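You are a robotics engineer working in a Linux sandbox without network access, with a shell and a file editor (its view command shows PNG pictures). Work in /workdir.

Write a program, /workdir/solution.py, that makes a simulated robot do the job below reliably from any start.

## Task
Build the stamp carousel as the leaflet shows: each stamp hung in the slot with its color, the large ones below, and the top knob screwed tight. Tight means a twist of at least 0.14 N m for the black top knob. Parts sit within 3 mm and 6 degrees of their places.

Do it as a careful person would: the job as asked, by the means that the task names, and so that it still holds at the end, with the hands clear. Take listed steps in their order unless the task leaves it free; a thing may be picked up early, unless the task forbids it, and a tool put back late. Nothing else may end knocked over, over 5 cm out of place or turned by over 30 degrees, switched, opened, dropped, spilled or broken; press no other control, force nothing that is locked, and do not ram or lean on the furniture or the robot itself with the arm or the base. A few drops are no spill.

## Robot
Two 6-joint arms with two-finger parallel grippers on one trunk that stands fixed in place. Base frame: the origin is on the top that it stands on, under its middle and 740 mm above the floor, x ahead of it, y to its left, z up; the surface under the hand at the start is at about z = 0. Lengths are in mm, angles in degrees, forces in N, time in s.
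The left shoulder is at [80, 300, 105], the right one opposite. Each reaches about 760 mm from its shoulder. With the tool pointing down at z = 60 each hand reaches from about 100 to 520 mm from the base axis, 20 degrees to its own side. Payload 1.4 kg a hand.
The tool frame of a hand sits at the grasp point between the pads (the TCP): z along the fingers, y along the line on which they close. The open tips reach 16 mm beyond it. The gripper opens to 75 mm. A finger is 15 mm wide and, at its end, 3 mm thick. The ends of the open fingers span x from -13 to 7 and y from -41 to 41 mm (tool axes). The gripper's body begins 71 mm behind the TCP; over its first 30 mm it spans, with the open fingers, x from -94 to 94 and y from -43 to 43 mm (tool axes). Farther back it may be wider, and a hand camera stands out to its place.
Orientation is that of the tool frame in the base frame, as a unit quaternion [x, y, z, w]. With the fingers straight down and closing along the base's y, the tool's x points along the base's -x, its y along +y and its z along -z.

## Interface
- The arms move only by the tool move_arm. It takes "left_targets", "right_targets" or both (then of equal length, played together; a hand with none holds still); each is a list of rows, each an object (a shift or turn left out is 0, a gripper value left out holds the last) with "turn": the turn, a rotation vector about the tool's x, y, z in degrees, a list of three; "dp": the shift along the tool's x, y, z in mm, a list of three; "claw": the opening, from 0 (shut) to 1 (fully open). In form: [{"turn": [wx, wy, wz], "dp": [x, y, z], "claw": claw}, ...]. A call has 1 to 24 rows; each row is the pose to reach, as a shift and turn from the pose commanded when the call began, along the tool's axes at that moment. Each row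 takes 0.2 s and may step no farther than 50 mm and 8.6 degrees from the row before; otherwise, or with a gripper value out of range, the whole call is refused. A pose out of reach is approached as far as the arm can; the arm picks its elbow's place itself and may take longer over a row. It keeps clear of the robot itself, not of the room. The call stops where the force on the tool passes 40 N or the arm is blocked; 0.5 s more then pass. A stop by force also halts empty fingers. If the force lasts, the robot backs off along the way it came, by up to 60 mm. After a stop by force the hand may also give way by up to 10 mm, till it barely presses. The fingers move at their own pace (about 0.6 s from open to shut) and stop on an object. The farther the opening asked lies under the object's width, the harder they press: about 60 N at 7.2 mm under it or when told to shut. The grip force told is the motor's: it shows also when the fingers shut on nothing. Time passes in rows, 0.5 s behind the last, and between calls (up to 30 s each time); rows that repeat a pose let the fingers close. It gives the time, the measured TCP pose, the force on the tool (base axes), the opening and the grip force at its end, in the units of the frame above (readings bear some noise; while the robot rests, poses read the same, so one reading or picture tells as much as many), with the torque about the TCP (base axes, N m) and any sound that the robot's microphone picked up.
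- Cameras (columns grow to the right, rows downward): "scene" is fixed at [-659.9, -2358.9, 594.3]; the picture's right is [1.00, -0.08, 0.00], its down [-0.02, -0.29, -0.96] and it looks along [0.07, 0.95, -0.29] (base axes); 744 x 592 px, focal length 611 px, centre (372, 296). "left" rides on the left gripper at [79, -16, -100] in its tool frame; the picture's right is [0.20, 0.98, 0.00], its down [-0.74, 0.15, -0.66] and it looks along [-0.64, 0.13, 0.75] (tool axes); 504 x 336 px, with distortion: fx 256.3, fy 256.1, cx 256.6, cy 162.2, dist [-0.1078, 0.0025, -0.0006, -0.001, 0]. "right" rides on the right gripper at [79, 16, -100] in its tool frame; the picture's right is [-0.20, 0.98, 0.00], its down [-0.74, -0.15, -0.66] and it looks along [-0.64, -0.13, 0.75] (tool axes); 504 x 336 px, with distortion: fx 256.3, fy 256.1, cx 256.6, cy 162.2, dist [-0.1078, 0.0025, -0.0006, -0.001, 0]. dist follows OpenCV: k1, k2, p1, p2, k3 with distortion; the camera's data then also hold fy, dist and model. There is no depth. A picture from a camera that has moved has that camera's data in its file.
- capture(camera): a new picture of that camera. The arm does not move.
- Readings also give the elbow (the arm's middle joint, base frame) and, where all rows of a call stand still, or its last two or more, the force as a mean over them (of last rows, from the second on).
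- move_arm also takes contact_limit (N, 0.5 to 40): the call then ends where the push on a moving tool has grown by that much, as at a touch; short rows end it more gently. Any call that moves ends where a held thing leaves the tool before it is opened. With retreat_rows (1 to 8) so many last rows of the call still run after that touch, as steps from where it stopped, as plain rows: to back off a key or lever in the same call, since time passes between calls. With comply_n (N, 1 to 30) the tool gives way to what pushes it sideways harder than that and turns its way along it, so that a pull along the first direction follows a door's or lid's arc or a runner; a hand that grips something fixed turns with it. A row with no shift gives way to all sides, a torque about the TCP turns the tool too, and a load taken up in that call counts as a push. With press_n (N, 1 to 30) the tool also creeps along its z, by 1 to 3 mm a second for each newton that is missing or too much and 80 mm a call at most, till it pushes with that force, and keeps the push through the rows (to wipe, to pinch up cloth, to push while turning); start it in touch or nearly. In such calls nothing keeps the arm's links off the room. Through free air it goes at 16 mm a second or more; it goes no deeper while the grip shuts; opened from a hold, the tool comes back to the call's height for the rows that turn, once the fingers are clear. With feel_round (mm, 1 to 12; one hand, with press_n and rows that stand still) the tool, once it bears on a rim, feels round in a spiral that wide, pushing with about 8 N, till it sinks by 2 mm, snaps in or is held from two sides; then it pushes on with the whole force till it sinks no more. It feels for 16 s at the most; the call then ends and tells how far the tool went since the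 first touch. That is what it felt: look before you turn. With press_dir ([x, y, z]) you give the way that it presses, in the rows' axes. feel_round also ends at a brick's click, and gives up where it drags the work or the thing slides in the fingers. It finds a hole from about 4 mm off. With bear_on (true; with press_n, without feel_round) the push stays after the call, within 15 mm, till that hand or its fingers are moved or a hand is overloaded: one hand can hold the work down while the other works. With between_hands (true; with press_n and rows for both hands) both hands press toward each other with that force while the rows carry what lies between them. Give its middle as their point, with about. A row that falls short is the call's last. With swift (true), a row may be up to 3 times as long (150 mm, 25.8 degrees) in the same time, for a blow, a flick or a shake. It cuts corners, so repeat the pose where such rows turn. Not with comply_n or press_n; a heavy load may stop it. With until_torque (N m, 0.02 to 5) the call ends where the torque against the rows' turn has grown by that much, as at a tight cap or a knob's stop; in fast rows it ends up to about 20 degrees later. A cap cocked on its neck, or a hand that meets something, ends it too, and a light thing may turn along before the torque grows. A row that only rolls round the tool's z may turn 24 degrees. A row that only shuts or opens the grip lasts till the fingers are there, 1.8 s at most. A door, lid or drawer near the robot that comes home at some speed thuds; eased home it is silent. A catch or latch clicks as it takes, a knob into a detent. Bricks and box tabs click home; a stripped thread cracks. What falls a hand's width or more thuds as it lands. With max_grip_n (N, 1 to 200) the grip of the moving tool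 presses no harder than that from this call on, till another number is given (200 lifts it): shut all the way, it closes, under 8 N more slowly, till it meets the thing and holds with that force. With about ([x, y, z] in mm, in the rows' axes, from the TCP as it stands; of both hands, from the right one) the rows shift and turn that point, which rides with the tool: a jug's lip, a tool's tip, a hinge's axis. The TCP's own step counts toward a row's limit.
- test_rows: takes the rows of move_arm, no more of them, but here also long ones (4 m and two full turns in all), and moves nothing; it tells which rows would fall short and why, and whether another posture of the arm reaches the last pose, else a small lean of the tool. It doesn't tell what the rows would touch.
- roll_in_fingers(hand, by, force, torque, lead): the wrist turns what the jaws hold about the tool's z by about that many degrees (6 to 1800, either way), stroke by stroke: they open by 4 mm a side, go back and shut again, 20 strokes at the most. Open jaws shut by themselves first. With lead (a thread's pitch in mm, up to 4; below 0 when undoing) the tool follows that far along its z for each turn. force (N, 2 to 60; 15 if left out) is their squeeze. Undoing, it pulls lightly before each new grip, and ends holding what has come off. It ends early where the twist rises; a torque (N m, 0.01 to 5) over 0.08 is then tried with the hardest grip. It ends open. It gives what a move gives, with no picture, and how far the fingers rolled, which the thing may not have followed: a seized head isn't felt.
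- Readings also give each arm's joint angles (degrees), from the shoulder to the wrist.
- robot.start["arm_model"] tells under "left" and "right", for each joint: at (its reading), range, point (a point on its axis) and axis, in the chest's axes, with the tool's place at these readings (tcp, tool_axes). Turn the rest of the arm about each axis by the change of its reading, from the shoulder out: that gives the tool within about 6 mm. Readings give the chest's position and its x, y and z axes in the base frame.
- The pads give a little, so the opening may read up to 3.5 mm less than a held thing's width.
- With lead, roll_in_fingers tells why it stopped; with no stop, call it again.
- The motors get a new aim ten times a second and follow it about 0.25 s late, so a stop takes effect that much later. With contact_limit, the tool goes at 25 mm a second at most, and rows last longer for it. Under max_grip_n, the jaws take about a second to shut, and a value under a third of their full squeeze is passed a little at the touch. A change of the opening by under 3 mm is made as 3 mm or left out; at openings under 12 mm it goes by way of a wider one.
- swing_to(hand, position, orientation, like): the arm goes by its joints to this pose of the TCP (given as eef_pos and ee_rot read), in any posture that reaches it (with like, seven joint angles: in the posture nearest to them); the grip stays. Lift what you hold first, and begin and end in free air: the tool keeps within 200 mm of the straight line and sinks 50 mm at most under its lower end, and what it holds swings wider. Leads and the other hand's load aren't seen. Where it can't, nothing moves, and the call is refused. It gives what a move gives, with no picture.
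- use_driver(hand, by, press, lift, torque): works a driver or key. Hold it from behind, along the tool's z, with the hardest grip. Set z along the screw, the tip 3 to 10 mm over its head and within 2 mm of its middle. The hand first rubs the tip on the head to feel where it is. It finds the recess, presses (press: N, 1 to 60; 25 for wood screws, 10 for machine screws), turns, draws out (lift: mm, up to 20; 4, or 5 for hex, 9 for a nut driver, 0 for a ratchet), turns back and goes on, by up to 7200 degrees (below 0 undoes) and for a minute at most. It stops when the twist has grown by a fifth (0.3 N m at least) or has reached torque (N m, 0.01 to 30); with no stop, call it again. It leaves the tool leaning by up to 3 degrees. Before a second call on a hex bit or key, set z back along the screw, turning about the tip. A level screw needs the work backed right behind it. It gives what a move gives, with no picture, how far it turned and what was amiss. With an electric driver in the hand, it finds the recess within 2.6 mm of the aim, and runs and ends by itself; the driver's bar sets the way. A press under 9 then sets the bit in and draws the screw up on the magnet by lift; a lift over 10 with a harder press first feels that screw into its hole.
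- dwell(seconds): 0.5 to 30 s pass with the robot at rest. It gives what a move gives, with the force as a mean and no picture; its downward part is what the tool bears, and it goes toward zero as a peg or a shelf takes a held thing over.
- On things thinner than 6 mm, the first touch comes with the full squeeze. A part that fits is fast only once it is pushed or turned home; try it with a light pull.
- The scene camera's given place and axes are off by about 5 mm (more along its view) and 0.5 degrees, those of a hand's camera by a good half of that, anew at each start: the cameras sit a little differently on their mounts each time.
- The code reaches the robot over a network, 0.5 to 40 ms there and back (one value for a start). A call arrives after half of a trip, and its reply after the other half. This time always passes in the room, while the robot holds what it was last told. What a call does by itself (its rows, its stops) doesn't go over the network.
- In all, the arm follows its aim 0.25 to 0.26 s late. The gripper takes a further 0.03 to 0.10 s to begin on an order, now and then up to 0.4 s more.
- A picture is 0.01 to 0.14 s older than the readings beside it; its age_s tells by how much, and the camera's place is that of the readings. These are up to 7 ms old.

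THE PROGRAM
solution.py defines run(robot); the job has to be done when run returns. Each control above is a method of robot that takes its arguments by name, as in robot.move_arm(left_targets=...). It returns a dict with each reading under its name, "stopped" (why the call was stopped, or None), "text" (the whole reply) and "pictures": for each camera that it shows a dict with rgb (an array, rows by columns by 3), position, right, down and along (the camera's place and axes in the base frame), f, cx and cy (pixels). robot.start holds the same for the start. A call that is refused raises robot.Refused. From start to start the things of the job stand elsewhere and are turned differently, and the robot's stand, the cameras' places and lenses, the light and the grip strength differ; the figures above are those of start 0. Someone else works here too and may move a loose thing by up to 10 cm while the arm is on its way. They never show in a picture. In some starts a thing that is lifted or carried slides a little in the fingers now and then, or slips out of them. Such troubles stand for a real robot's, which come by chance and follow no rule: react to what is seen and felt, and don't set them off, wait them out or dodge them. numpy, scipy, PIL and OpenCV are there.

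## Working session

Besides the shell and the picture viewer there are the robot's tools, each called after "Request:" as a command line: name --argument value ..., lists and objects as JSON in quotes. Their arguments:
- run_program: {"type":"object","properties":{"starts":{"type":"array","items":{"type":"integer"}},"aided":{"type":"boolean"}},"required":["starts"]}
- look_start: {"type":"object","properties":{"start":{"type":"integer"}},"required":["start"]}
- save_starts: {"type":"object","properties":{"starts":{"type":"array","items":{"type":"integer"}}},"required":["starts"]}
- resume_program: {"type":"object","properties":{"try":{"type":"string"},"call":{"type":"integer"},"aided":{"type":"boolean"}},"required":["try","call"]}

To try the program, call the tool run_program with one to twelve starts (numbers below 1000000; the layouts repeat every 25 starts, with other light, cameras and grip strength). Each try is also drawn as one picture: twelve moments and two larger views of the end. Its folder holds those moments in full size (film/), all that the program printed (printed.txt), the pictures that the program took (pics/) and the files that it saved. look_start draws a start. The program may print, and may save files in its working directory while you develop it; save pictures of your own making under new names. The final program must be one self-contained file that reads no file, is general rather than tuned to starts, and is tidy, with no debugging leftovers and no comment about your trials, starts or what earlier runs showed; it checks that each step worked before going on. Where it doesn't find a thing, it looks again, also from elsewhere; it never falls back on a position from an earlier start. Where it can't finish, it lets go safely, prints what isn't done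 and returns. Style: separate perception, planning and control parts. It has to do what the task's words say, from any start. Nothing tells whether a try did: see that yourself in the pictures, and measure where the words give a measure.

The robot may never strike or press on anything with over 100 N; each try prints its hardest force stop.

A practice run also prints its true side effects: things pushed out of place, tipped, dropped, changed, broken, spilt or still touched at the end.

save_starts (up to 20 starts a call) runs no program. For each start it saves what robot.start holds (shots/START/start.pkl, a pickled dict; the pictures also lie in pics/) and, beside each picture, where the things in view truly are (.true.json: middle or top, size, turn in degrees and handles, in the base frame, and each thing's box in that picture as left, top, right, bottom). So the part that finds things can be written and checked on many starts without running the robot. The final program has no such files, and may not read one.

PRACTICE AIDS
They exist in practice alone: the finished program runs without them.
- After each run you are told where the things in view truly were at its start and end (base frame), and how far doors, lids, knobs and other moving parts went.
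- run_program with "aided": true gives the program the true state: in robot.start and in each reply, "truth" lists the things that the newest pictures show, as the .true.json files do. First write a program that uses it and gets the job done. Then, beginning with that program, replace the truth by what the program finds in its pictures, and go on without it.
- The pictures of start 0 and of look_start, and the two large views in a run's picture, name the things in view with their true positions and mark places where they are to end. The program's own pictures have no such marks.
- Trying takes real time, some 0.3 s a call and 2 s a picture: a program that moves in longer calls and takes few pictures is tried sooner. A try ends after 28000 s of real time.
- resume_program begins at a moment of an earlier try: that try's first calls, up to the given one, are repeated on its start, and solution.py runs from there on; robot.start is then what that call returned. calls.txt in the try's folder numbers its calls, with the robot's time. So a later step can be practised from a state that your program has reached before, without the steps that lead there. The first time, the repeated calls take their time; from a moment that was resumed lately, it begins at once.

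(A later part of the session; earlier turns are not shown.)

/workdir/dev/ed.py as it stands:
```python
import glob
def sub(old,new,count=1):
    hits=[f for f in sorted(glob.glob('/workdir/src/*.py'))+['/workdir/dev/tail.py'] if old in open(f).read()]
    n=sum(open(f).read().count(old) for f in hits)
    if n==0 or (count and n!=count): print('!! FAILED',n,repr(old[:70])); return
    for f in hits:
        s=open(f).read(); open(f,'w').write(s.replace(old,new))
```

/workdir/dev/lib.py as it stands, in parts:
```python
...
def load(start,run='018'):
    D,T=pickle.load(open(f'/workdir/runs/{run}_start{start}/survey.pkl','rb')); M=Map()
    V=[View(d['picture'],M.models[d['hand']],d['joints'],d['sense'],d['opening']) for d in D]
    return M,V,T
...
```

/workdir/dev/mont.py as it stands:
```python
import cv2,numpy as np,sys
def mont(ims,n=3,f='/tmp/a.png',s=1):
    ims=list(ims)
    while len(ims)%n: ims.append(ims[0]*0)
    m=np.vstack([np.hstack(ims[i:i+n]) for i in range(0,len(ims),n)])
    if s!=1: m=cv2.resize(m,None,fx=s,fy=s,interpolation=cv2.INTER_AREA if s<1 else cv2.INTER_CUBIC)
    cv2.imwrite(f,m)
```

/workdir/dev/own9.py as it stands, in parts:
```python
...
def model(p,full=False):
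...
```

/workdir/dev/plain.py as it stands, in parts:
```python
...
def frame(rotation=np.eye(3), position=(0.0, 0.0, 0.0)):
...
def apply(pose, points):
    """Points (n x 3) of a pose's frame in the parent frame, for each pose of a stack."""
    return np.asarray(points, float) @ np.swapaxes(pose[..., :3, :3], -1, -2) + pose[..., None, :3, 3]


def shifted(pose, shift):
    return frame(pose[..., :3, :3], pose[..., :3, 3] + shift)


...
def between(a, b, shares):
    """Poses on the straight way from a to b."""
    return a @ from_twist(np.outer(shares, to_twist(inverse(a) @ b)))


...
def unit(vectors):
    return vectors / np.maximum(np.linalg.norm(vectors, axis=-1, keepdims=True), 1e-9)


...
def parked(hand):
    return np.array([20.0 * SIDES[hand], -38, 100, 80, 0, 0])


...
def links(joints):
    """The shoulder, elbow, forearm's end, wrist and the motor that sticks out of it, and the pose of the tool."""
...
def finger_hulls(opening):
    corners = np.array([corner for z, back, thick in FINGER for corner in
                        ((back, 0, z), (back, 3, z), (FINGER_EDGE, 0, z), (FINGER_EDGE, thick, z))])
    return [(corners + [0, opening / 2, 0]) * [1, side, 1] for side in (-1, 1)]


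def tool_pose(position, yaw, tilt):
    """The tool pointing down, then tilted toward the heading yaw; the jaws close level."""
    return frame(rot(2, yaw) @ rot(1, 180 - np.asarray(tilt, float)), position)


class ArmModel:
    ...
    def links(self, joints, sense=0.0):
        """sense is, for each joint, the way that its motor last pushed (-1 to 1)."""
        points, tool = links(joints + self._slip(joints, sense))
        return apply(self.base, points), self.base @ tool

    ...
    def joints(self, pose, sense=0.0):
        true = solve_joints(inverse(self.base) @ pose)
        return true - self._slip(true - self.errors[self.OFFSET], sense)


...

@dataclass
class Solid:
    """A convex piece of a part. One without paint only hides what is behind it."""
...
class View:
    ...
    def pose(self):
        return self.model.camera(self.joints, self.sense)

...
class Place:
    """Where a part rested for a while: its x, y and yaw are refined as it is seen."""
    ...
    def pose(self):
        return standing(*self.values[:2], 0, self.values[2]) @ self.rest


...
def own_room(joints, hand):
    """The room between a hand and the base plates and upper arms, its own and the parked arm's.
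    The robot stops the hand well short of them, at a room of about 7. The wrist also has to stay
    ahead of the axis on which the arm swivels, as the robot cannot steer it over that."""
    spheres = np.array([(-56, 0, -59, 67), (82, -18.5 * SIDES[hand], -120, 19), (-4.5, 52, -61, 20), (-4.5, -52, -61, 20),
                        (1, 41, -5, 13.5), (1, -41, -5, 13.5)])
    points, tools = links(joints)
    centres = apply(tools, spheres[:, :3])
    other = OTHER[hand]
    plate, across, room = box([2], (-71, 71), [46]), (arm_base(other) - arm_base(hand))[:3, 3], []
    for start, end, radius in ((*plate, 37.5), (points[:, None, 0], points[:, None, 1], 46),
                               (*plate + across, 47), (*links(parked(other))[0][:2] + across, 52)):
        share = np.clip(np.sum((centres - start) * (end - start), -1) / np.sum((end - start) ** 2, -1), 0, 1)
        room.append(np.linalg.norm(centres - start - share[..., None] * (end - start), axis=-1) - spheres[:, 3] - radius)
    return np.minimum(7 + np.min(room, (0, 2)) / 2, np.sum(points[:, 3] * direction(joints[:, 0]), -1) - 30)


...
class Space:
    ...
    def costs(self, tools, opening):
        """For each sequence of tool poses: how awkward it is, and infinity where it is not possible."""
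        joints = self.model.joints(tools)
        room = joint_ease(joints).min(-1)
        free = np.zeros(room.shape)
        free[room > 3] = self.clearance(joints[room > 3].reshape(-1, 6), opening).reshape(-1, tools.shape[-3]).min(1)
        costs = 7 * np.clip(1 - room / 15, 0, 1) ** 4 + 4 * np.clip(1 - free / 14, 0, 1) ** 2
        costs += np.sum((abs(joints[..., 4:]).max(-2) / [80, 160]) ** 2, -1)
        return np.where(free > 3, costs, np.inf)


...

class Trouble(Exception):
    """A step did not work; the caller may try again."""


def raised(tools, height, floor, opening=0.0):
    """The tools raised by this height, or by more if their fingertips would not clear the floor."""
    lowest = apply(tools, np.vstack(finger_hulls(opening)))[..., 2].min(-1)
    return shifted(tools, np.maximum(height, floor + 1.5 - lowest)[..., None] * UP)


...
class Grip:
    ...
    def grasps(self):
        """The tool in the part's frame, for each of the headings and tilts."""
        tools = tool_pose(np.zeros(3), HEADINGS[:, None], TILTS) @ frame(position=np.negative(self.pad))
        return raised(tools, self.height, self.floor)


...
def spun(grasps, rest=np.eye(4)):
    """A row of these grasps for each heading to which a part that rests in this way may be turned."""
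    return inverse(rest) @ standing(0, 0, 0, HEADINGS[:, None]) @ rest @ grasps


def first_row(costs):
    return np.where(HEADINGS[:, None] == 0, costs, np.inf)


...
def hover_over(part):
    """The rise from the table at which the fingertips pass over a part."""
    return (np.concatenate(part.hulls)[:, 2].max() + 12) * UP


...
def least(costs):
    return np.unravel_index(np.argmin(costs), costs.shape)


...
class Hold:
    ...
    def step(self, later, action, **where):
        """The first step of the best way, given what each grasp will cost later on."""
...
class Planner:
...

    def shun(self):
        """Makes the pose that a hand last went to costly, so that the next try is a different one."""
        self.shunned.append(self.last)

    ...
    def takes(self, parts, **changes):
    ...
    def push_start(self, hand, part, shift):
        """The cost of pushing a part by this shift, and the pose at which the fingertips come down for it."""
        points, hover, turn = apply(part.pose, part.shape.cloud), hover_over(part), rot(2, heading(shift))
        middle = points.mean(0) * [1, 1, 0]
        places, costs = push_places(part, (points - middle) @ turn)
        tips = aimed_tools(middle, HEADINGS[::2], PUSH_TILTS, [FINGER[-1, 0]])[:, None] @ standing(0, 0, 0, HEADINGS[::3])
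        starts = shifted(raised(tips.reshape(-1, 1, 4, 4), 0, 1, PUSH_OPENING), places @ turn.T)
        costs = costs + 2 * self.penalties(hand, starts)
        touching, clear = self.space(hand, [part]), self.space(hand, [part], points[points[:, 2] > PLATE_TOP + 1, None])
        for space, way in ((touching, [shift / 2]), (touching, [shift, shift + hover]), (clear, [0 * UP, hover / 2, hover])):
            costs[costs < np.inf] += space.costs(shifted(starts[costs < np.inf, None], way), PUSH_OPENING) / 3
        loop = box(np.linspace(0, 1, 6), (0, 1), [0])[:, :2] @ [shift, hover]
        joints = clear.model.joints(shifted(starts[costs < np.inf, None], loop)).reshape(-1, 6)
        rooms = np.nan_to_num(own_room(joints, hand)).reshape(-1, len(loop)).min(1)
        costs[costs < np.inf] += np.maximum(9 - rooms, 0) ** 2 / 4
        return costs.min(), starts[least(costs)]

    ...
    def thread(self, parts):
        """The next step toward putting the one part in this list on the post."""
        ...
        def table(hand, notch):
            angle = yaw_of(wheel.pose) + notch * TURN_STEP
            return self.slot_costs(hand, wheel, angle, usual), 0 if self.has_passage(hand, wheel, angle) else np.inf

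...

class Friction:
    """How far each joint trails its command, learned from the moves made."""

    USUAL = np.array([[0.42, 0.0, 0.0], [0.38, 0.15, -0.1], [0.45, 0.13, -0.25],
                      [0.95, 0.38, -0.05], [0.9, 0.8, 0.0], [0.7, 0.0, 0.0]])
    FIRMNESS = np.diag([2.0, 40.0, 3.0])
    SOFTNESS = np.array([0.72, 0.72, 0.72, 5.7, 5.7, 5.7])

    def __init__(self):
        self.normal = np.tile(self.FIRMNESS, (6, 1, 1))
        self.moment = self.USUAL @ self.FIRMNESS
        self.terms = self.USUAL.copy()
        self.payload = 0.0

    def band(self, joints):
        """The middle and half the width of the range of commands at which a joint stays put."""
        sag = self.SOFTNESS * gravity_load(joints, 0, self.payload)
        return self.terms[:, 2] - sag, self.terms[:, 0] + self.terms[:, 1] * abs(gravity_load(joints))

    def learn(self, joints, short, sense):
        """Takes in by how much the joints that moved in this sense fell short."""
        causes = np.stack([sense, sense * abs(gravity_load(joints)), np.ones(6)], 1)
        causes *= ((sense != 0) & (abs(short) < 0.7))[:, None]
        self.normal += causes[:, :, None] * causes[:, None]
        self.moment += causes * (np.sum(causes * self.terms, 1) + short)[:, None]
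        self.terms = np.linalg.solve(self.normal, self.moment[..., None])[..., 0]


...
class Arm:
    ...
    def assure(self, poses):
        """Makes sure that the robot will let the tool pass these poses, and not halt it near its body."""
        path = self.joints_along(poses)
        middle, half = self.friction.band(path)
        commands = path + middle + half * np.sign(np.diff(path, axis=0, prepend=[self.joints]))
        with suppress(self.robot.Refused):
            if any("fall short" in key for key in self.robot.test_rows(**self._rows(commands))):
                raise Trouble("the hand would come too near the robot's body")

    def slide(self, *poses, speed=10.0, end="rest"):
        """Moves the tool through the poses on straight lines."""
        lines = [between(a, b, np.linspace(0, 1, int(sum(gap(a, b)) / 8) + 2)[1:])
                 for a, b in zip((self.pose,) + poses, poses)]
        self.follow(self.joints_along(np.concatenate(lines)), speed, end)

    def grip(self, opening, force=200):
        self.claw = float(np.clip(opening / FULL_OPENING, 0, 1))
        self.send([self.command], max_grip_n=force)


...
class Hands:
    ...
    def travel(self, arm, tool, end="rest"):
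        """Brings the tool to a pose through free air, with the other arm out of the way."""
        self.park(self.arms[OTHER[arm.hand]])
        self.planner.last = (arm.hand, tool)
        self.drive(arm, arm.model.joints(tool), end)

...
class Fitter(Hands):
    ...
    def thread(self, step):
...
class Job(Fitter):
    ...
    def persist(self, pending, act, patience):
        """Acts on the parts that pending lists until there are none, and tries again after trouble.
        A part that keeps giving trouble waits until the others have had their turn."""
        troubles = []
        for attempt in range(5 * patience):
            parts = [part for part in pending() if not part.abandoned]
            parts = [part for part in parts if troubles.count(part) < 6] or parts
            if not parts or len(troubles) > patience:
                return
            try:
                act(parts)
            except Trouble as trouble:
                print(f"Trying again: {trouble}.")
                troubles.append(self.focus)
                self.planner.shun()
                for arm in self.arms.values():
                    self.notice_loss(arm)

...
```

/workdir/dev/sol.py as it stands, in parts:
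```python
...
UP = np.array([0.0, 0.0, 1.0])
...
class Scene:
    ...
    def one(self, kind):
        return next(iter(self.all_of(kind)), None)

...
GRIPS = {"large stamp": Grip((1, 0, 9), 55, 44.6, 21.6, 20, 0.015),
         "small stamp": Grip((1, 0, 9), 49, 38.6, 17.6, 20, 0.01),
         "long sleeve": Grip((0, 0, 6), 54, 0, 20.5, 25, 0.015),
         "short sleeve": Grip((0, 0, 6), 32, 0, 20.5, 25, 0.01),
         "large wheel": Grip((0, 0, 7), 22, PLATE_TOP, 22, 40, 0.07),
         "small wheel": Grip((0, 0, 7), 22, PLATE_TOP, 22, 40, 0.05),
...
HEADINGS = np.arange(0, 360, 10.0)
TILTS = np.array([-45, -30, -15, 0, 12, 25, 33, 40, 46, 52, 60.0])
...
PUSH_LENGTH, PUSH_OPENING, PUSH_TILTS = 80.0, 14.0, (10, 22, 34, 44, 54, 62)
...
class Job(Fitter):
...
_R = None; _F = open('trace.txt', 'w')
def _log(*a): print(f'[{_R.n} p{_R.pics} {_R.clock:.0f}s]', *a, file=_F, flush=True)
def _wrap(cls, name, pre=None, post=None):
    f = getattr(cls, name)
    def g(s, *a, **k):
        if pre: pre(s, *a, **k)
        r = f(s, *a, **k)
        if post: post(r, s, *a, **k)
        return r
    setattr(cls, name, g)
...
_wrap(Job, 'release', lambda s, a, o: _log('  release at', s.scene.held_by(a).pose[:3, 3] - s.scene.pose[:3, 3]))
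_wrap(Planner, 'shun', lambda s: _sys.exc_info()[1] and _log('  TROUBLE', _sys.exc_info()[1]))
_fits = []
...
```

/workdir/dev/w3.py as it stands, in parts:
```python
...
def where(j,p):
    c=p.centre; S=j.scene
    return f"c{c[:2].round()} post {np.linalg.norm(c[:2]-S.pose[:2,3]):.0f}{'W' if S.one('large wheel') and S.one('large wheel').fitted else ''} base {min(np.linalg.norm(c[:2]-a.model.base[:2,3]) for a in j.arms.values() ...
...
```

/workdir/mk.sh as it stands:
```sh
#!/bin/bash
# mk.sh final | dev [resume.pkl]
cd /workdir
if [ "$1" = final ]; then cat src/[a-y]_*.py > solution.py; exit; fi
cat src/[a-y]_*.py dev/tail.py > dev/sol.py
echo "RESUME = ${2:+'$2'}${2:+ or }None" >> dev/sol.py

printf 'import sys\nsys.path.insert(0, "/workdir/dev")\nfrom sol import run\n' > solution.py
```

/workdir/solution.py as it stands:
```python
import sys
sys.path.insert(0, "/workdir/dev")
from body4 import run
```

```bash
cd /workdir/dev && cat > e7.py <<'E'
from ed import sub
sub('''    spheres = np.array([(-56, 0, -59, 67), (82, -18.5 * SIDES[hand], -120, 19), (-4.5, 52, -61, 20), (-4.5, -52, -61, 20),
                        (1, 41, -5, 13.5), (1, -41, -5, 13.5)])
''','''    spheres = np.array([(-52, 0, -66, 57.5), (74, -19 * SIDES[hand], -119.5, 24), (-4.5, 42, -71, 12.5),
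                        (-4.5, -42, -71, 12.5), (-2, 15, 0, 15), (-2, -15, 0, 15)])
''')
sub("box([2], (-71, 71), [46])","box([2], (-77, 77), [45])")
sub("(*plate + across, 47), (*links(parked(other))[0][:2] + across, 52)):","(*plate + across, 42), (*links(parked(other))[0][:2] + across, 51)):")
sub('''@dataclass
class Bench:''','''def crowding(joints, hand):
    """For each sequence of settings of the joints: a cost that grows with the risk that the robot stops the hand."""
    rooms = np.nan_to_num(own_room(joints.reshape(-1, 6), hand)).reshape(joints.shape[:-1])
    return np.maximum(10 - rooms.min(-1), 0) ** 2 / 4


@dataclass
class Bench:''')
sub('''        return np.where(free > 3, costs, np.inf)
''','''        costs[free > 3] += crowding(joints[free > 3], self.model.hand)
        return np.where(free > 3, costs, np.inf)
''')
sub('''        joints = clear.model.joints(shifted(starts[costs < np.inf, None], loop)).reshape(-1, 6)
        rooms = np.nan_to_num(own_room(joints, hand)).reshape(-1, len(loop)).min(1)
        costs[costs < np.inf] += np.maximum(9 - rooms, 0) ** 2 / 4
''','''        costs[costs < np.inf] += crowding(clear.model.joints(shifted(starts[costs < np.inf, None], loop)), hand) / 2
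''')
sub('''class Trouble(Exception):
    """A step did not work; the caller may try again."""
''','''class Trouble(Exception):
    """A step did not work; the caller may try again. weight tells how much that speaks against the same way."""

    weight = 1
''')
sub('''class Friction:''','''class Barred(Trouble):
    """The robot would not let the hand go there."""

    weight = 3


class Friction:''')
sub('''raise Trouble("the hand would come too near the robot's body")''','''raise Barred("the hand would come too near the robot's body")''')
sub('''    def shun(self):''','''    def shun(self, weight=1):''')
sub('''        self.shunned.append(self.last)''','''        self.shunned += [self.last] * weight''')
sub('''                troubles.append(self.focus)
                self.planner.shun()''','''                troubles.append(self.focus)
                self.planner.shun(trouble.weight)''')
sub("_wrap(Planner, 'shun', lambda s:","_wrap(Planner, 'shun', lambda s, *a:")
E
python3 e7.py; cat > own11.py <<'E'
from lib import *
rows=pickle.load(open('own6.pkl','rb'))
ok=np.array([r[0] for r in rows]); room=np.array([own_room(r[2],r[1]).min() for r in rows])
for lo,hi in zip([-99,3,5,6,7,8,9,10,12],[3,5,6,7,8,9,10,12,999]):
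    m=(room>=lo)&(room<hi); print(lo,hi,m.sum(),(~ok[m]).sum())
for path in ('078_start822/248','078_start822/483','078_start822/764','078_start822/937'):
    run,n=path.split('/'); fs=sorted(glob.glob(f'/workdir/runs/{run}/st/*.pkl'),key=lambda f:abs(int(os.path.basename(f)[:-4])-int(n)))
    job=pickle.load(open(fs[0],'rb')); P=job.planner; sc=job.scene; P.shunned=[]
    for p in sc.parts:
        if p.resting and not p.fitted and min(np.linalg.norm(p.pose[:3,3]-a.model.base[:3,3]) for a in job.arms.values())<160:
            for h in P.takes([p]):
                i=least(h.costs); print(path,p,h.hand,round(h.costs.min(),1),(h.costs<4).sum(),TILTS[i[1]],h.ways[i],job.arms[h.hand].model.joints(p.pose@h.grasps[i]).round())
E
python3 own11.py
```

```text
-99 3 29 29
3 5 53 53
5 6 38 36
6 7 21 14
7 8 17 3
8 9 17 0
9 10 20 0
10 12 22 0
12 999 77 1
078_start822/248 small green stamp left 0.3 61 25.0 0 [ 23. -45. 147.  63. -17. -39.]
078_start822/248 knob left 0.1 18 0.0 0 [ 63. -13. 140.  58.  -2. -21.]
078_start822/248 large orange stamp left 2.2 15 12.0 0 [ 95. -31. 139.  65.  -7. -25.]
078_start822/483 small green stamp left 0.3 60 25.0 0 [ 23. -45. 147.  63. -17. -39.]
078_start822/483 knob left 0.1 27 0.0 0 [ 63. -13. 140.  58.  -2. -20.]
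078_start822/483 large orange stamp left 1.9 14 12.0 0 [ 95. -31. 139.  65.  -7. -24.]
078_start822/764 small green stamp left 0.4 58 25.0 0 [ 22. -44. 147.  63. -18. -41.]
078_start822/764 knob left 0.1 28 0.0 0 [ 63. -13. 140.  58.  -2. -19.]
078_start822/937 knob left 0.1 43 0.0 0 [ 63. -13. 140.  58.  -2. -19.]
```

```bash
cd /workdir && awk 'length>125{print FILENAME": "FNR}' src/*.py; ./mk.sh dev 078_start832/139 && echo 60 > dev/UNTIL
```

```text
(no output)
```

Request:
resume_program --try "078_start832" --call 139 --aided true

```text
start 832: the program ran to its end; ended at 472 s after 64 calls; force stops 0; side effects: none; picture: runs/081_start832/film.png
truly, at the start (base frame, mm): long wooden sleeve middle [513.0, 421.0, 33.0], turned 117.0 degrees; large stamp wheel middle [407.0, 865.0, 15.0], turned 88.0 degrees; large red stamp middle [365.0, 667.0, 32.0], turned -15.0 degrees; large blue stamp middle [156.0, 401.0, 32.0], turned 75.0 degrees; large yellow stamp middle [218.0, 611.0, 32.0], turned -89.0 degrees; large purple stamp middle [67.0, 616.0, 32.0], turned 124.0 degrees; large green stamp middle [72.0, 744.0, 32.0], turned -13.0 degrees; large pink stamp middle [285.0, 593.0, 32.0], turned -148.0 degrees; large teal stamp middle [365.0, 540.0, 32.0], turned -120.0 degrees; large orange stamp middle [215.0, 475.0, 32.0], turned 100.0 degrees; short wooden sleeve middle [431.0, 680.0, 23.0], turned -49.0 degrees; small stamp wheel middle [328.0, 275.0, 15.0], turned -89.0 degrees; small black stamp middle [153.0, 179.0, 29.0], turned -65.0 degrees; small orange stamp middle [359.0, 140.0, 29.0], turned -162.0 degrees; small green stamp middle [190.0, 319.0, 29.0], turned -11.0 degrees; small red stamp middle [510.0,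 377.0, 29.0], turned 81.0 degrees
truly, at the end (base frame, mm): long wooden sleeve middle [336.0, 440.0, 51.0], turned 81.0 degrees; large stamp wheel middle [365.0, 916.0, 15.0], turned 87.0 degrees; large red stamp middle [365.0, 667.0, 32.0], turned -15.0 degrees; large blue stamp middle [156.0, 401.0, 32.0], turned 75.0 degrees; large yellow stamp middle [218.0, 611.0, 32.0], turned -89.0 degrees; large purple stamp middle [67.0, 616.0, 32.0], turned 124.0 degrees; large green stamp middle [72.0, 744.0, 32.0], turned -13.0 degrees; large pink stamp middle [285.0, 593.0, 32.0], turned -148.0 degrees; large teal stamp middle [217.0, 715.0, 32.0], turned -91.0 degrees; large orange stamp middle [215.0, 475.0, 32.0], turned 100.0 degrees; small stamp wheel middle [271.0, 219.0, 15.0], turned -98.0 degrees; small black stamp middle [153.0, 179.0, 29.0], turned -65.0 degrees; small orange stamp middle [359.0, 140.0, 29.0], turned -162.0 degrees; small green stamp middle [190.0, 319.0, 29.0], turned -11.0 degrees; small red stamp middle [510.0, 377.0, 29.0], turned 81.0 degrees; small blue stamp middle [111.0, 558.0, 29.0], turned 86.0 degrees
calls 203 pics 12 clock 472 real 62 cpu 12
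```

```bash
cd /workdir && cut -c1-200 runs/081_start832/trace.txt; ls runs/081_start832/pics | tail -14
```

```text
[139 p0 0s] PUSH left large wheel cost -2.3 tilt 40 way 0 ang 0.0 [281.5 876.1   0. ]
[139 p0 0s]   push from [350.8 916.1   0. ] lean 0.0 by [-69.3 -40. ] axis [0. 0.] tool z [ 0.1  0.7 -0.7]
[146 p0 316s] SEARCH large wheel
[154 p3 334s]   refind large wheel (220, 0.7) True [49.9 29.5] -1 label 0.0 lean 0 0
[154 p3 334s] PUSH left large wheel cost -2.3 tilt 40 way 0 ang 0.0 [282.9 877.6   0. ]
[154 p3 334s]   push from [352.2 917.6   0. ] lean 0.0 by [-69.3 -40. ] axis [0. 0.] tool z [ 0.3  0.6 -0.7]
[162 p3 361s] SEARCH large wheel
[170 p6 379s]   refind large teal stamp (125, 0.7) False [0. 0.] 0 label 12.2 lean 0 0
[170 p6 379s]   refind large wheel (220, 0.7) True [43.2 25.6] 0 label 0.0 lean 0 0
[170 p6 379s] PUSH left large wheel cost -2.2 tilt 26 way 0 ang 0.0 [277.7 875.1   0. ]
[170 p6 379s]   push from [346.9 915.1   0. ] lean 0.0 by [-69.3 -40. ] axis [0. 0.] tool z [ 0.1  0.7 -0.7]
[179 p6 412s] SEARCH large wheel
[187 p9 428s]   refind large wheel (220, 0.7) True [49.8 29. ] -1 label 0.0 lean 0 0
[187 p9 428s] PUSH left large wheel cost -2.1 tilt 26 way 0 ang 0.0 [278.9 876.1   0. ]
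[187 p9 428s]   push from [348.2 916.1   0. ] lean 0.0 by [-69.3 -40. ] axis [0. 0.] tool z [ 0.3  0.6 -0.7]
[194 p9 452s] SEARCH large wheel
[203 p12 472s]   refind large wheel (220, 0.7) True [49.4 31. ] -1 label 0.0 lean 0 0
206_left.json
206_left.png
219_left.json
219_left.png
221_left.json
221_left.png
225_left.json
225_left.png
237_left.json
237_left.png
239_left.json
239_left.png
242_left.json
242_left.png
```

```bash
cd /workdir && cat > dev/EXP <<'E'
_N=[0]
def _push(self, step):
    arm, part = self.arms[step.hand], step.part
    start, end = part.pose @ step.grasp, step.pose @ step.grasp
    way = [shifted(end, hover_over(part)), shifted(start, hover_over(part)), start, end]
    arm.grip(PUSH_OPENING); self.travel(arm, way[0]); arm.slide(way[1], start)
    def tell(n):
        r=_R.capture(camera='left'); t=_R.truth['large stamp wheel']; d=_R.dwell(seconds=0.5)
        low=apply(arm.pose,np.vstack(finger_hulls(PUSH_OPENING)))[:,2].min()
        _log(n,'tool',arm.pose[:3,3],'lowest',round(low,1),'force',d['left_wrist_force'],'wheel',t['centre'],t['yaw'],'strain',arm.strain)
    tell('start'); depth=[20,45,70][_N[0]%3]; _N[0]+=1
    for d in np.linspace(0,depth,3)[1:]:
        arm.slide(shifted(start,-d*UP),speed=5,end='push'); tell(f'down {d}')
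    for s in (0.33,0.67,1):
        arm.slide(shifted(between(start,end,[s])[0],-depth*UP),speed=5,end='push'); tell(f'drag {s}')
    part.place, part.lost = Place(between(part.pose, step.pose, [0.7])[0], part.place.rest), True
    arm.slide(between(start, end, [0.9])[0], way[0], end="roughly")
Job.push=_push
E
echo 90 > dev/UNTIL; ./mk.sh dev 078_start832/139
```

```text
(no output)
```

Request:
resume_program --try "078_start832" --call 139 --aided true

```text
start 832: the program ran to its end; ended at 468 s after 92 calls; force stops 0; side effects: none; picture: runs/082_start832/film.png
truly, at the start (base frame, mm): long wooden sleeve middle [513.0, 421.0, 33.0], turned 117.0 degrees; large stamp wheel middle [407.0, 865.0, 15.0], turned 88.0 degrees; large red stamp middle [365.0, 667.0, 32.0], turned -15.0 degrees; large blue stamp middle [156.0, 401.0, 32.0], turned 75.0 degrees; large yellow stamp middle [218.0, 611.0, 32.0], turned -89.0 degrees; large purple stamp middle [67.0, 616.0, 32.0], turned 124.0 degrees; large green stamp middle [72.0, 744.0, 32.0], turned -13.0 degrees; large pink stamp middle [285.0, 593.0, 32.0], turned -148.0 degrees; large teal stamp middle [365.0, 540.0, 32.0], turned -120.0 degrees; large orange stamp middle [215.0, 475.0, 32.0], turned 100.0 degrees; short wooden sleeve middle [431.0, 680.0, 23.0], turned -49.0 degrees; small stamp wheel middle [328.0, 275.0, 15.0], turned -89.0 degrees; small black stamp middle [153.0, 179.0, 29.0], turned -65.0 degrees; small orange stamp middle [359.0, 140.0, 29.0], turned -162.0 degrees; small green stamp middle [190.0, 319.0, 29.0], turned -11.0 degrees; small red stamp middle [510.0, 377.0, 29.0], turned 81.0 degrees
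truly, at the end (base frame, mm): long wooden sleeve middle [336.0, 440.0, 51.0], turned 81.0 degrees; large stamp wheel middle [372.0, 920.0, 15.0], turned 86.0 degrees; large red stamp middle [365.0, 667.0, 32.0], turned -15.0 degrees; large blue stamp middle [156.0, 401.0, 32.0], turned 75.0 degrees; large yellow stamp middle [218.0, 611.0, 32.0], turned -89.0 degrees; large purple stamp middle [67.0, 616.0, 32.0], turned 124.0 degrees; large green stamp middle [72.0, 744.0, 32.0], turned -13.0 degrees; large pink stamp middle [285.0, 593.0, 32.0], turned -148.0 degrees; large teal stamp middle [217.0, 715.0, 32.0], turned -91.0 degrees; large orange stamp middle [215.0, 475.0, 32.0], turned 100.0 degrees; small stamp wheel middle [271.0, 219.0, 15.0], turned -98.0 degrees; small black stamp middle [153.0, 179.0, 29.0], turned -65.0 degrees; small orange stamp middle [359.0, 140.0, 29.0], turned -162.0 degrees; small green stamp middle [190.0, 319.0, 29.0], turned -11.0 degrees; small red stamp middle [510.0, 377.0, 29.0], turned 81.0 degrees; small blue stamp middle [111.0, 558.0, 29.0], turned 86.0 degrees
calls 231 pics 27 clock 468 real 64 cpu 8
```

```bash
cd /workdir && cut -c1-220 runs/082_start832/trace.txt; ls runs/082_start832/pics/*left.png | tail -30 | xargs -n1 basename | tr '\n' ' '
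```

```text
[139 p0 0s] PUSH left large wheel cost -2.3 tilt 40 way 0 ang 0.0 [281.5 876.1   0. ]
[145 p1 307s] start tool [298.9 876.2  23.2] lowest 3.8 force [-0.4, -1.1, -0.9] wheel [367.0, 913.0, 15.0] 88.0 strain [-0.2 -0.   0.  -0.1 -0.1 -0.1]
[148 p2 310s] down 10.0 tool [300.5 880.7  19.9] lowest 0.5 force [0.1, 0.8, 3.7] wheel [368.0, 915.0, 15.0] 88.0 strain [-0.5  1.2  1.  -0.1 -0.3 -0.3]
[151 p3 312s] down 20.0 tool [302.9 886.3  19.3] lowest 0.0 force [-0.7, 0.3, 5.4] wheel [368.0, 915.0, 15.0] 88.0 strain [-0.9  1.3  1.3  0.8 -0.6 -0.5]
[154 p4 316s] drag 0.33 tool [280.3 873.3  20.8] lowest 1.6 force [3.3, 8.1, 0.6] wheel [368.0, 915.0, 15.0] 88.0 strain [ 1.  -0.5  1.2  1.   1.   1.3]
[157 p5 319s] drag 0.67 tool [260.6 858.7  17.3] lowest -1.9 force [4.8, 9.2, -0.3] wheel [368.0, 915.0, 15.0] 88.0 strain [ 1.7 -0.7  1.   1.3  0.6  1.7]
[160 p6 323s] drag 1 tool [239.3 845.8  17.5] lowest -1.8 force [4.9, 7.5, -0.4] wheel [368.0, 915.0, 15.0] 88.0 strain [ 1.8 -0.7  1.2  1.2 -0.   1.7]
[161 p6 325s] SEARCH large wheel
[169 p9 343s]   refind large wheel (220, 0.7) True [49.4 29.3] -0 label 0.0 lean 0 0
[169 p9 343s] PUSH left large wheel cost -2.3 tilt 40 way 0 ang 0.0 [282.5 877.4   0. ]
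[176 p10 364s] start tool [299.3 878.   21.8] lowest 2.4 force [-1.4, -2.9, -1.8] wheel [368.0, 915.0, 15.0] 88.0 strain [-0.3 -0.1 -0.   0.1 -0.   0. ]
[179 p11 367s] down 22.5 tool [304.2 888.3  19.1] lowest -0.1 force [-0.4, -1.0, 4.1] wheel [370.0, 917.0, 15.0] 87.0 strain [-0.9  1.4  1.5  0.8  0.2  0.5]
[182 p12 370s] down 45.0 tool [311.  897.6  17.7] lowest -1.3 force [0.3, -0.8, 7.8] wheel [370.0, 917.0, 15.0] 87.0 strain [-0.3  1.9  1.7  2.6  0.2  0.8]
[185 p13 375s] drag 0.33 tool [288.2 885.8  19.3] lowest 0.2 force [4.1, 7.6, 3.7] wheel [370.0, 917.0, 15.0] 87.0 strain [1.1 0.1 1.6 2.9 0.1 1.6]
[188 p14 379s] drag 0.67 tool [268.2 871.1  15.8] lowest -3.2 force [4.6, 10.5, 1.6] wheel [370.0, 917.0, 15.0] 87.0 strain [ 2.1 -0.1  2.   4.4  0.2  2.2]
[191 p15 383s] drag 1 tool [248.7 857.9  15.9] lowest -3.2 force [4.3, 8.5, 1.8] wheel [370.0, 917.0, 15.0] 87.0 strain [ 2.4 -0.1  2.2  4.4 -1.   2.3]
[192 p15 386s] SEARCH large wheel
[200 p18 404s]   refind large wheel (220, 0.7) True [50.5 30.2] -1 label 0.0 lean 0 0
[200 p18 404s] PUSH left large wheel cost -2.3 tilt 40 way 0 ang 0.0 [284.5 879.6   0. ]
[207 p19 421s] start tool [297.3 882.4  24.2] lowest 4.8 force [0.7, 1.9, -0.2] wheel [370.0, 917.0, 15.0] 87.0 strain [-0.5 -0.   0.1 -0.  -0.1 -0.1]
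[210 p20 425s] down 35.0 tool [305.3 897.4  18.4] lowest -0.6 force [-1.5, -2.4, 6.0] wheel [372.0, 921.0, 15.0] 86.0 strain [-1.   1.7  1.4  2.  -0.4 -0.1]
[213 p21 429s] down 70.0 tool [312.8 913.   15.8] lowest -2.8 force [-1.3, -1.7, 10.0] wheel [372.0, 921.0, 15.0] 86.0 strain [-0.2  2.4  2.3  4.2 -0.  -0.1]
[216 p22 435s] drag 0.33 tool [289.3 901.2  17.3] lowest -1.3 force [3.4, 7.2, 4.2] wheel [372.0, 921.0, 15.0] 86.0 strain [1.2 0.5 2.6 5.7 0.7 0.1]
[219 p23 440s] drag 0.67 tool [266.2 887.   17.3] lowest -1.3 force [3.7, 7.2, 5.3] wheel [372.0, 920.0, 15.0] 86.0 strain [1.4 0.9 2.2 6.  0.5 0.3]
[222 p24 445s] drag 1 tool [254.2 875.2  13.7] lowest -4.8 force [6.8, 7.7, 9.1] wheel [372.0, 920.0, 15.0] 86.0 strain [ 3.4  1.4  3.3  5.9 -0.1  0.5]
[223 p24 449s] SEARCH large wheel
[231 p27 468s]   refind large wheel (220, 0.7) True [50.4 31.4] -1 label 0.0 lean 0 0
172_left.png 177_left.png 181_left.png 184_left.png 187_left.png 190_left.png 193_left.png 199_left.png 201_left.png 205_left.png 212_left.png 215_left.png 218_left.png 221_left.png 224_left.png 227_left.png 233_left.png 235_left.png 239_left.png 245_left.png 248_left.png 252_left.png 255_left.png 258_left.png 261_left.png 267_left.png 269_left.png 272_left.png 
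```

```bash
cd /workdir && rm dev/EXP && cp /tmp/src_078b/*.py src/ && cd dev && sed -i 's/^sub("_wrap(Planner.*$//' e7.py && python3 e7.py && cat > e8.py <<'E'
from ed import sub
sub('''    fingertips above floor. Then its width, the squeeze (N) and its weight (kg)."""''','''    fingertips above floor. Then its width, the squeeze (N) and its weight (kg). For a long reach with a
    flat tool, it may be held by slack higher and nearer to the fingertips, so that the gripper clears the table."""''')
sub('''    weight: float

''','''    weight: float
    slack: float = 0.0

''')
sub('''    @property
    def grasps(self):
        """The tool in the part's frame, for each of the headings and tilts."""
        tools = tool_pose(np.zeros(3), HEADINGS[:, None], TILTS) @ frame(position=np.negative(self.pad))
        return raised(tools, self.height, self.floor)
''','''    @property
    def slacks(self):
        return self.slack * (TILTS > 50)

    @property
    def grasps(self):
        """The tool in the part's frame, for each of the headings and tilts."""
        tools = tool_pose(np.zeros(3), HEADINGS[:, None], TILTS) @ frame(position=-np.outer(self.slacks, UP) - self.pad)
        return raised(tools, self.height + self.slacks, self.floor)
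''')
sub("PLATE_TOP, 22, 40, 0.07)","PLATE_TOP, 22, 40, 0.07, 4.5)")
sub("PLATE_TOP, 22, 40, 0.05)","PLATE_TOP, 22, 40, 0.05, 4.5)")
sub('''                grasps, costs, ways = spun(grasps[best]), first_row(costs[best]), ways[None, best]
''','''                grasps, costs, ways = spun(grasps[best]), first_row(costs[best]), ways[None, best]
            else:
                costs += GRIPS[part.kind].slacks
''')
E
python3 e8.py; cat > far4.py <<'E'
from lib import *
import time
job=pickle.load(open('/workdir/runs/078_start832/st/139.pkl','rb')); P=job.planner; sc=job.scene
w=sc.one('large wheel'); p0=w.pose.copy(); out=unit((p0-job.arms['left'].model.base)[:3,3]*[1,1,0])
for extra in (-60,-24,-12,0,6,12,16,20):
    w.place=Place(shifted(p0,extra*out)); t=time.time()
    s=P.thread([w])
    if s.cost<np.inf: 
        T=w.pose@s.grasp; print(682+extra,round(s.cost,1),s.action,s.way,T[:3,3],'z',T[:3,2],job.arms['left'].model.joints(T).round(),round(time.time()-t,1))
    else: print(682+extra,None)
E
python3 far4.py; cd ..; diff -r /tmp/src_078b src | grep -c '^[<>]'; awk 'length>125{print FILENAME": "FNR}' src/*.py; ./mk.sh dev 078_start832/139; echo 45 > dev/UNTIL
```

```text
622 3.8 take 1 [320.79 859.42  26.86] z [ 0.63  0.34 -0.69] [70. 61. 40. 38. 30. 30.] 0.1
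658 5.6 take 1 [338.74 889.7   26.86] z [ 0.26  0.67 -0.69] [64. 65. 34. 32. -2. -5.] 0.5
670 6.6 take 1 [342.4  896.8   33.58] z [ 0.29  0.73 -0.62] [64. 59. 47. 18. -3. -4.] 0.5
682 6.8 take 1 [347.52 907.66  33.58] z [ 0.29  0.73 -0.62] [64. 65. 37. 23. -3. -4.] 0.5
688 8.7 take 1 [350.08 913.08  33.58] z [ 0.29  0.73 -0.62] [64. 69. 29. 27. -3. -4.] 0.5
694 None
698 None
702 None
55
```

Request:
resume_program --try "078_start832" --call 139 --aided true

```text
start 832: the program ran to its end; ended at 380 s after 49 calls; force stops 0; side effects: none; picture: runs/083_start832/film.png
truly, at the start (base frame, mm): long wooden sleeve middle [513.0, 421.0, 33.0], turned 117.0 degrees; large stamp wheel middle [407.0, 865.0, 15.0], turned 88.0 degrees; large red stamp middle [365.0, 667.0, 32.0], turned -15.0 degrees; large blue stamp middle [156.0, 401.0, 32.0], turned 75.0 degrees; large yellow stamp middle [218.0, 611.0, 32.0], turned -89.0 degrees; large purple stamp middle [67.0, 616.0, 32.0], turned 124.0 degrees; large green stamp middle [72.0, 744.0, 32.0], turned -13.0 degrees; large pink stamp middle [285.0, 593.0, 32.0], turned -148.0 degrees; large teal stamp middle [365.0, 540.0, 32.0], turned -120.0 degrees; large orange stamp middle [215.0, 475.0, 32.0], turned 100.0 degrees; short wooden sleeve middle [431.0, 680.0, 23.0], turned -49.0 degrees; small stamp wheel middle [328.0, 275.0, 15.0], turned -89.0 degrees; small black stamp middle [153.0, 179.0, 29.0], turned -65.0 degrees; small orange stamp middle [359.0, 140.0, 29.0], turned -162.0 degrees; small green stamp middle [190.0, 319.0, 29.0], turned -11.0 degrees; small red stamp middle [510.0, 377.0, 29.0], turned 81.0 degrees
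truly, at the end (base frame, mm): long wooden sleeve middle [335.0, 440.0, 51.0], turned 81.0 degrees; large stamp wheel middle [335.0, 440.0, 98.0], turned 50.0 degrees; large red stamp middle [365.0, 667.0, 32.0], turned -15.0 degrees; large blue stamp middle [156.0, 401.0, 32.0], turned 75.0 degrees; large yellow stamp middle [282.0, 485.0, 75.0], turned -130.0 degrees; large purple stamp middle [67.0, 616.0, 32.0], turned 124.0 degrees; large green stamp middle [72.0, 744.0, 32.0], turned -13.0 degrees; large pink stamp middle [285.0, 593.0, 32.0], turned -148.0 degrees; large teal stamp middle [217.0, 715.0, 32.0], turned -91.0 degrees; large orange stamp middle [215.0, 475.0, 32.0], turned 100.0 degrees; short wooden sleeve middle [431.0, 680.0, 23.0], turned -49.0 degrees; small stamp wheel middle [271.0, 219.0, 15.0], turned -98.0 degrees; small black stamp middle [153.0, 179.0, 29.0], turned -65.0 degrees; small orange stamp middle [359.0, 140.0, 29.0], turned -162.0 degrees; small green stamp middle [190.0, 319.0, 29.0], turned -11.0 degrees; small red stamp middle [510.0, 377.0, 29.0], turned 81.0 degrees
calls 188 pics 11 clock 380 real 42 cpu 4
```

```bash
cd /workdir && cut -c1-220 runs/083_start832/trace.txt; ls runs/083_start832/pics/*left.png | tail -30 | xargs -n1 basename | tr '\n' ' '
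```

```text
[139 p0 0s] TAKE left large wheel cost 6.8 tilt 52 way 1 ang 0.0 [350.8 916.1   0. ]
[143 p1 299s]   seen sup 0.98 n 244 x1 [-1.4 -0.1 -0.6  0.   0.  -0.2] label 0.0
[146 p1 304s]   width 21.8
[148 p2 306s]   held True sup 0.93 n 299 x1 [-0.5  0.7  0.5  0.1 -0.2  0.5] label 0.0 
[148 p2 306s] POST left large wheel cost 0.2 tilt 52 way 0 ang 0.0 [ 0.  0. 83.]
[151 p3 312s]   held True sup 0.90 n 298 x1 [-0.1 -0.   0.1  0.   0.   0.1] label 0.0 
[153 p3 320s]   tapped in [ -1.2  -0.  200.5]
[156 p3 325s]   caught True [ -1.    0.4 199.5]
[160 p3 337s]   lowered [ 0.2  0.1 83.4] 83.0
[161 p4 337s]   held True sup 0.94 n 299 x1 [ 0.1 -0.1 -0.  -0.   0.   0.1] label 0.0 
[161 p4 337s]   release at [ 0.2  0.  83.4]
[163 p4 340s] INSPECT large wheel
[163 p4 340s]   close look [322.3 442.8  87. ]
[166 p5 343s]   wheel True sup 0.94 n 301 x1 [-0.1  0.2 82.7] yaw -39.5 lean 0.1
[166 p5 343s] READ_LABEL large purple stamp
[166 p5 343s]   close look [ 53.8 617.4  12. ]
[168 p6 346s]   seen sup 0.95 n 123 x10 [-0.4  0.7  0.5  0.   0.   1.3] label 15.1
[168 p6 346s] TAKE left large yellow stamp cost 0.1 tilt 25 way 0 ang 0.0 [203.9 612.3   0. ]
[172 p7 355s]   seen sup 0.83 n 180 x10 [-0.1 -0.1  0.5  0.   0.  -0.1] label 17.8
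[175 p7 360s]   width 21.8
[177 p8 362s]   held True sup 0.90 n 172 x1 [ 0.  -0.5 -0.4  0.2 -1.1 -0.1] label 17.8 yawerr 1 lean 1/0
[177 p8 362s] SLOT left large yellow stamp cost 0.1 tilt 26 way 0 ang 0.0 
[180 p9 367s]   held True sup 0.83 n 174 x1 [ 0.5 -0.   0.4  0.  -0.  -0.1] label 17.8 yawerr 0 lean 0/1
[180 p9 367s]   wheel True sup 0.96 n 229 x1 [-0.1  1.1 82.3] yaw -39.6 lean 0.2
[180 p9 367s]   slot [  0.7 -36.2  12.6  -0.1   0.3  -0. ]
[182 p10 371s]   held True sup 0.60 n 48 x1 [-0.2  0.1 -0.4  0.  -0.2 -0. ] label 17.8 yawerr 0 lean 0/1
[182 p10 371s]   wheel True sup 0.93 n 245 x1 [-0.6  1.4 82.5] yaw -39.6 lean 0.1
[182 p10 371s]   slot [-1.1  0.6  3.7  0.3 -0.1 -0.1]
[183 p10 373s]   release at [-53.2  45.4  42.3]
[185 p10 376s]   side look left tilt 42 aside 10
[188 p11 380s]   wheel True sup 0.95 n 244 x1 [-0.  -0.1 82.7] yaw -39.9 lean 0.6
[188 p11 380s]   hung True yellow sup 0.80 n 206 x1 [ 0.3  0.1  0.5 -0.4 -0.1 -0.8] TRUE yaw 0 out -0.5
172_left.png 176_left.png 181_left.png 185_left.png 196_left.png 202_left.png 204_left.png 208_left.png 214_left.png 217_left.png 219_left.png 225_left.png 
```

```bash
cd /workdir && rm -f dev/UNTIL dev/EXP dev/DROP dev/VERBOSE && ./mk.sh dev && cp -r src /tmp/src_084
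```

```text
(no output)
```

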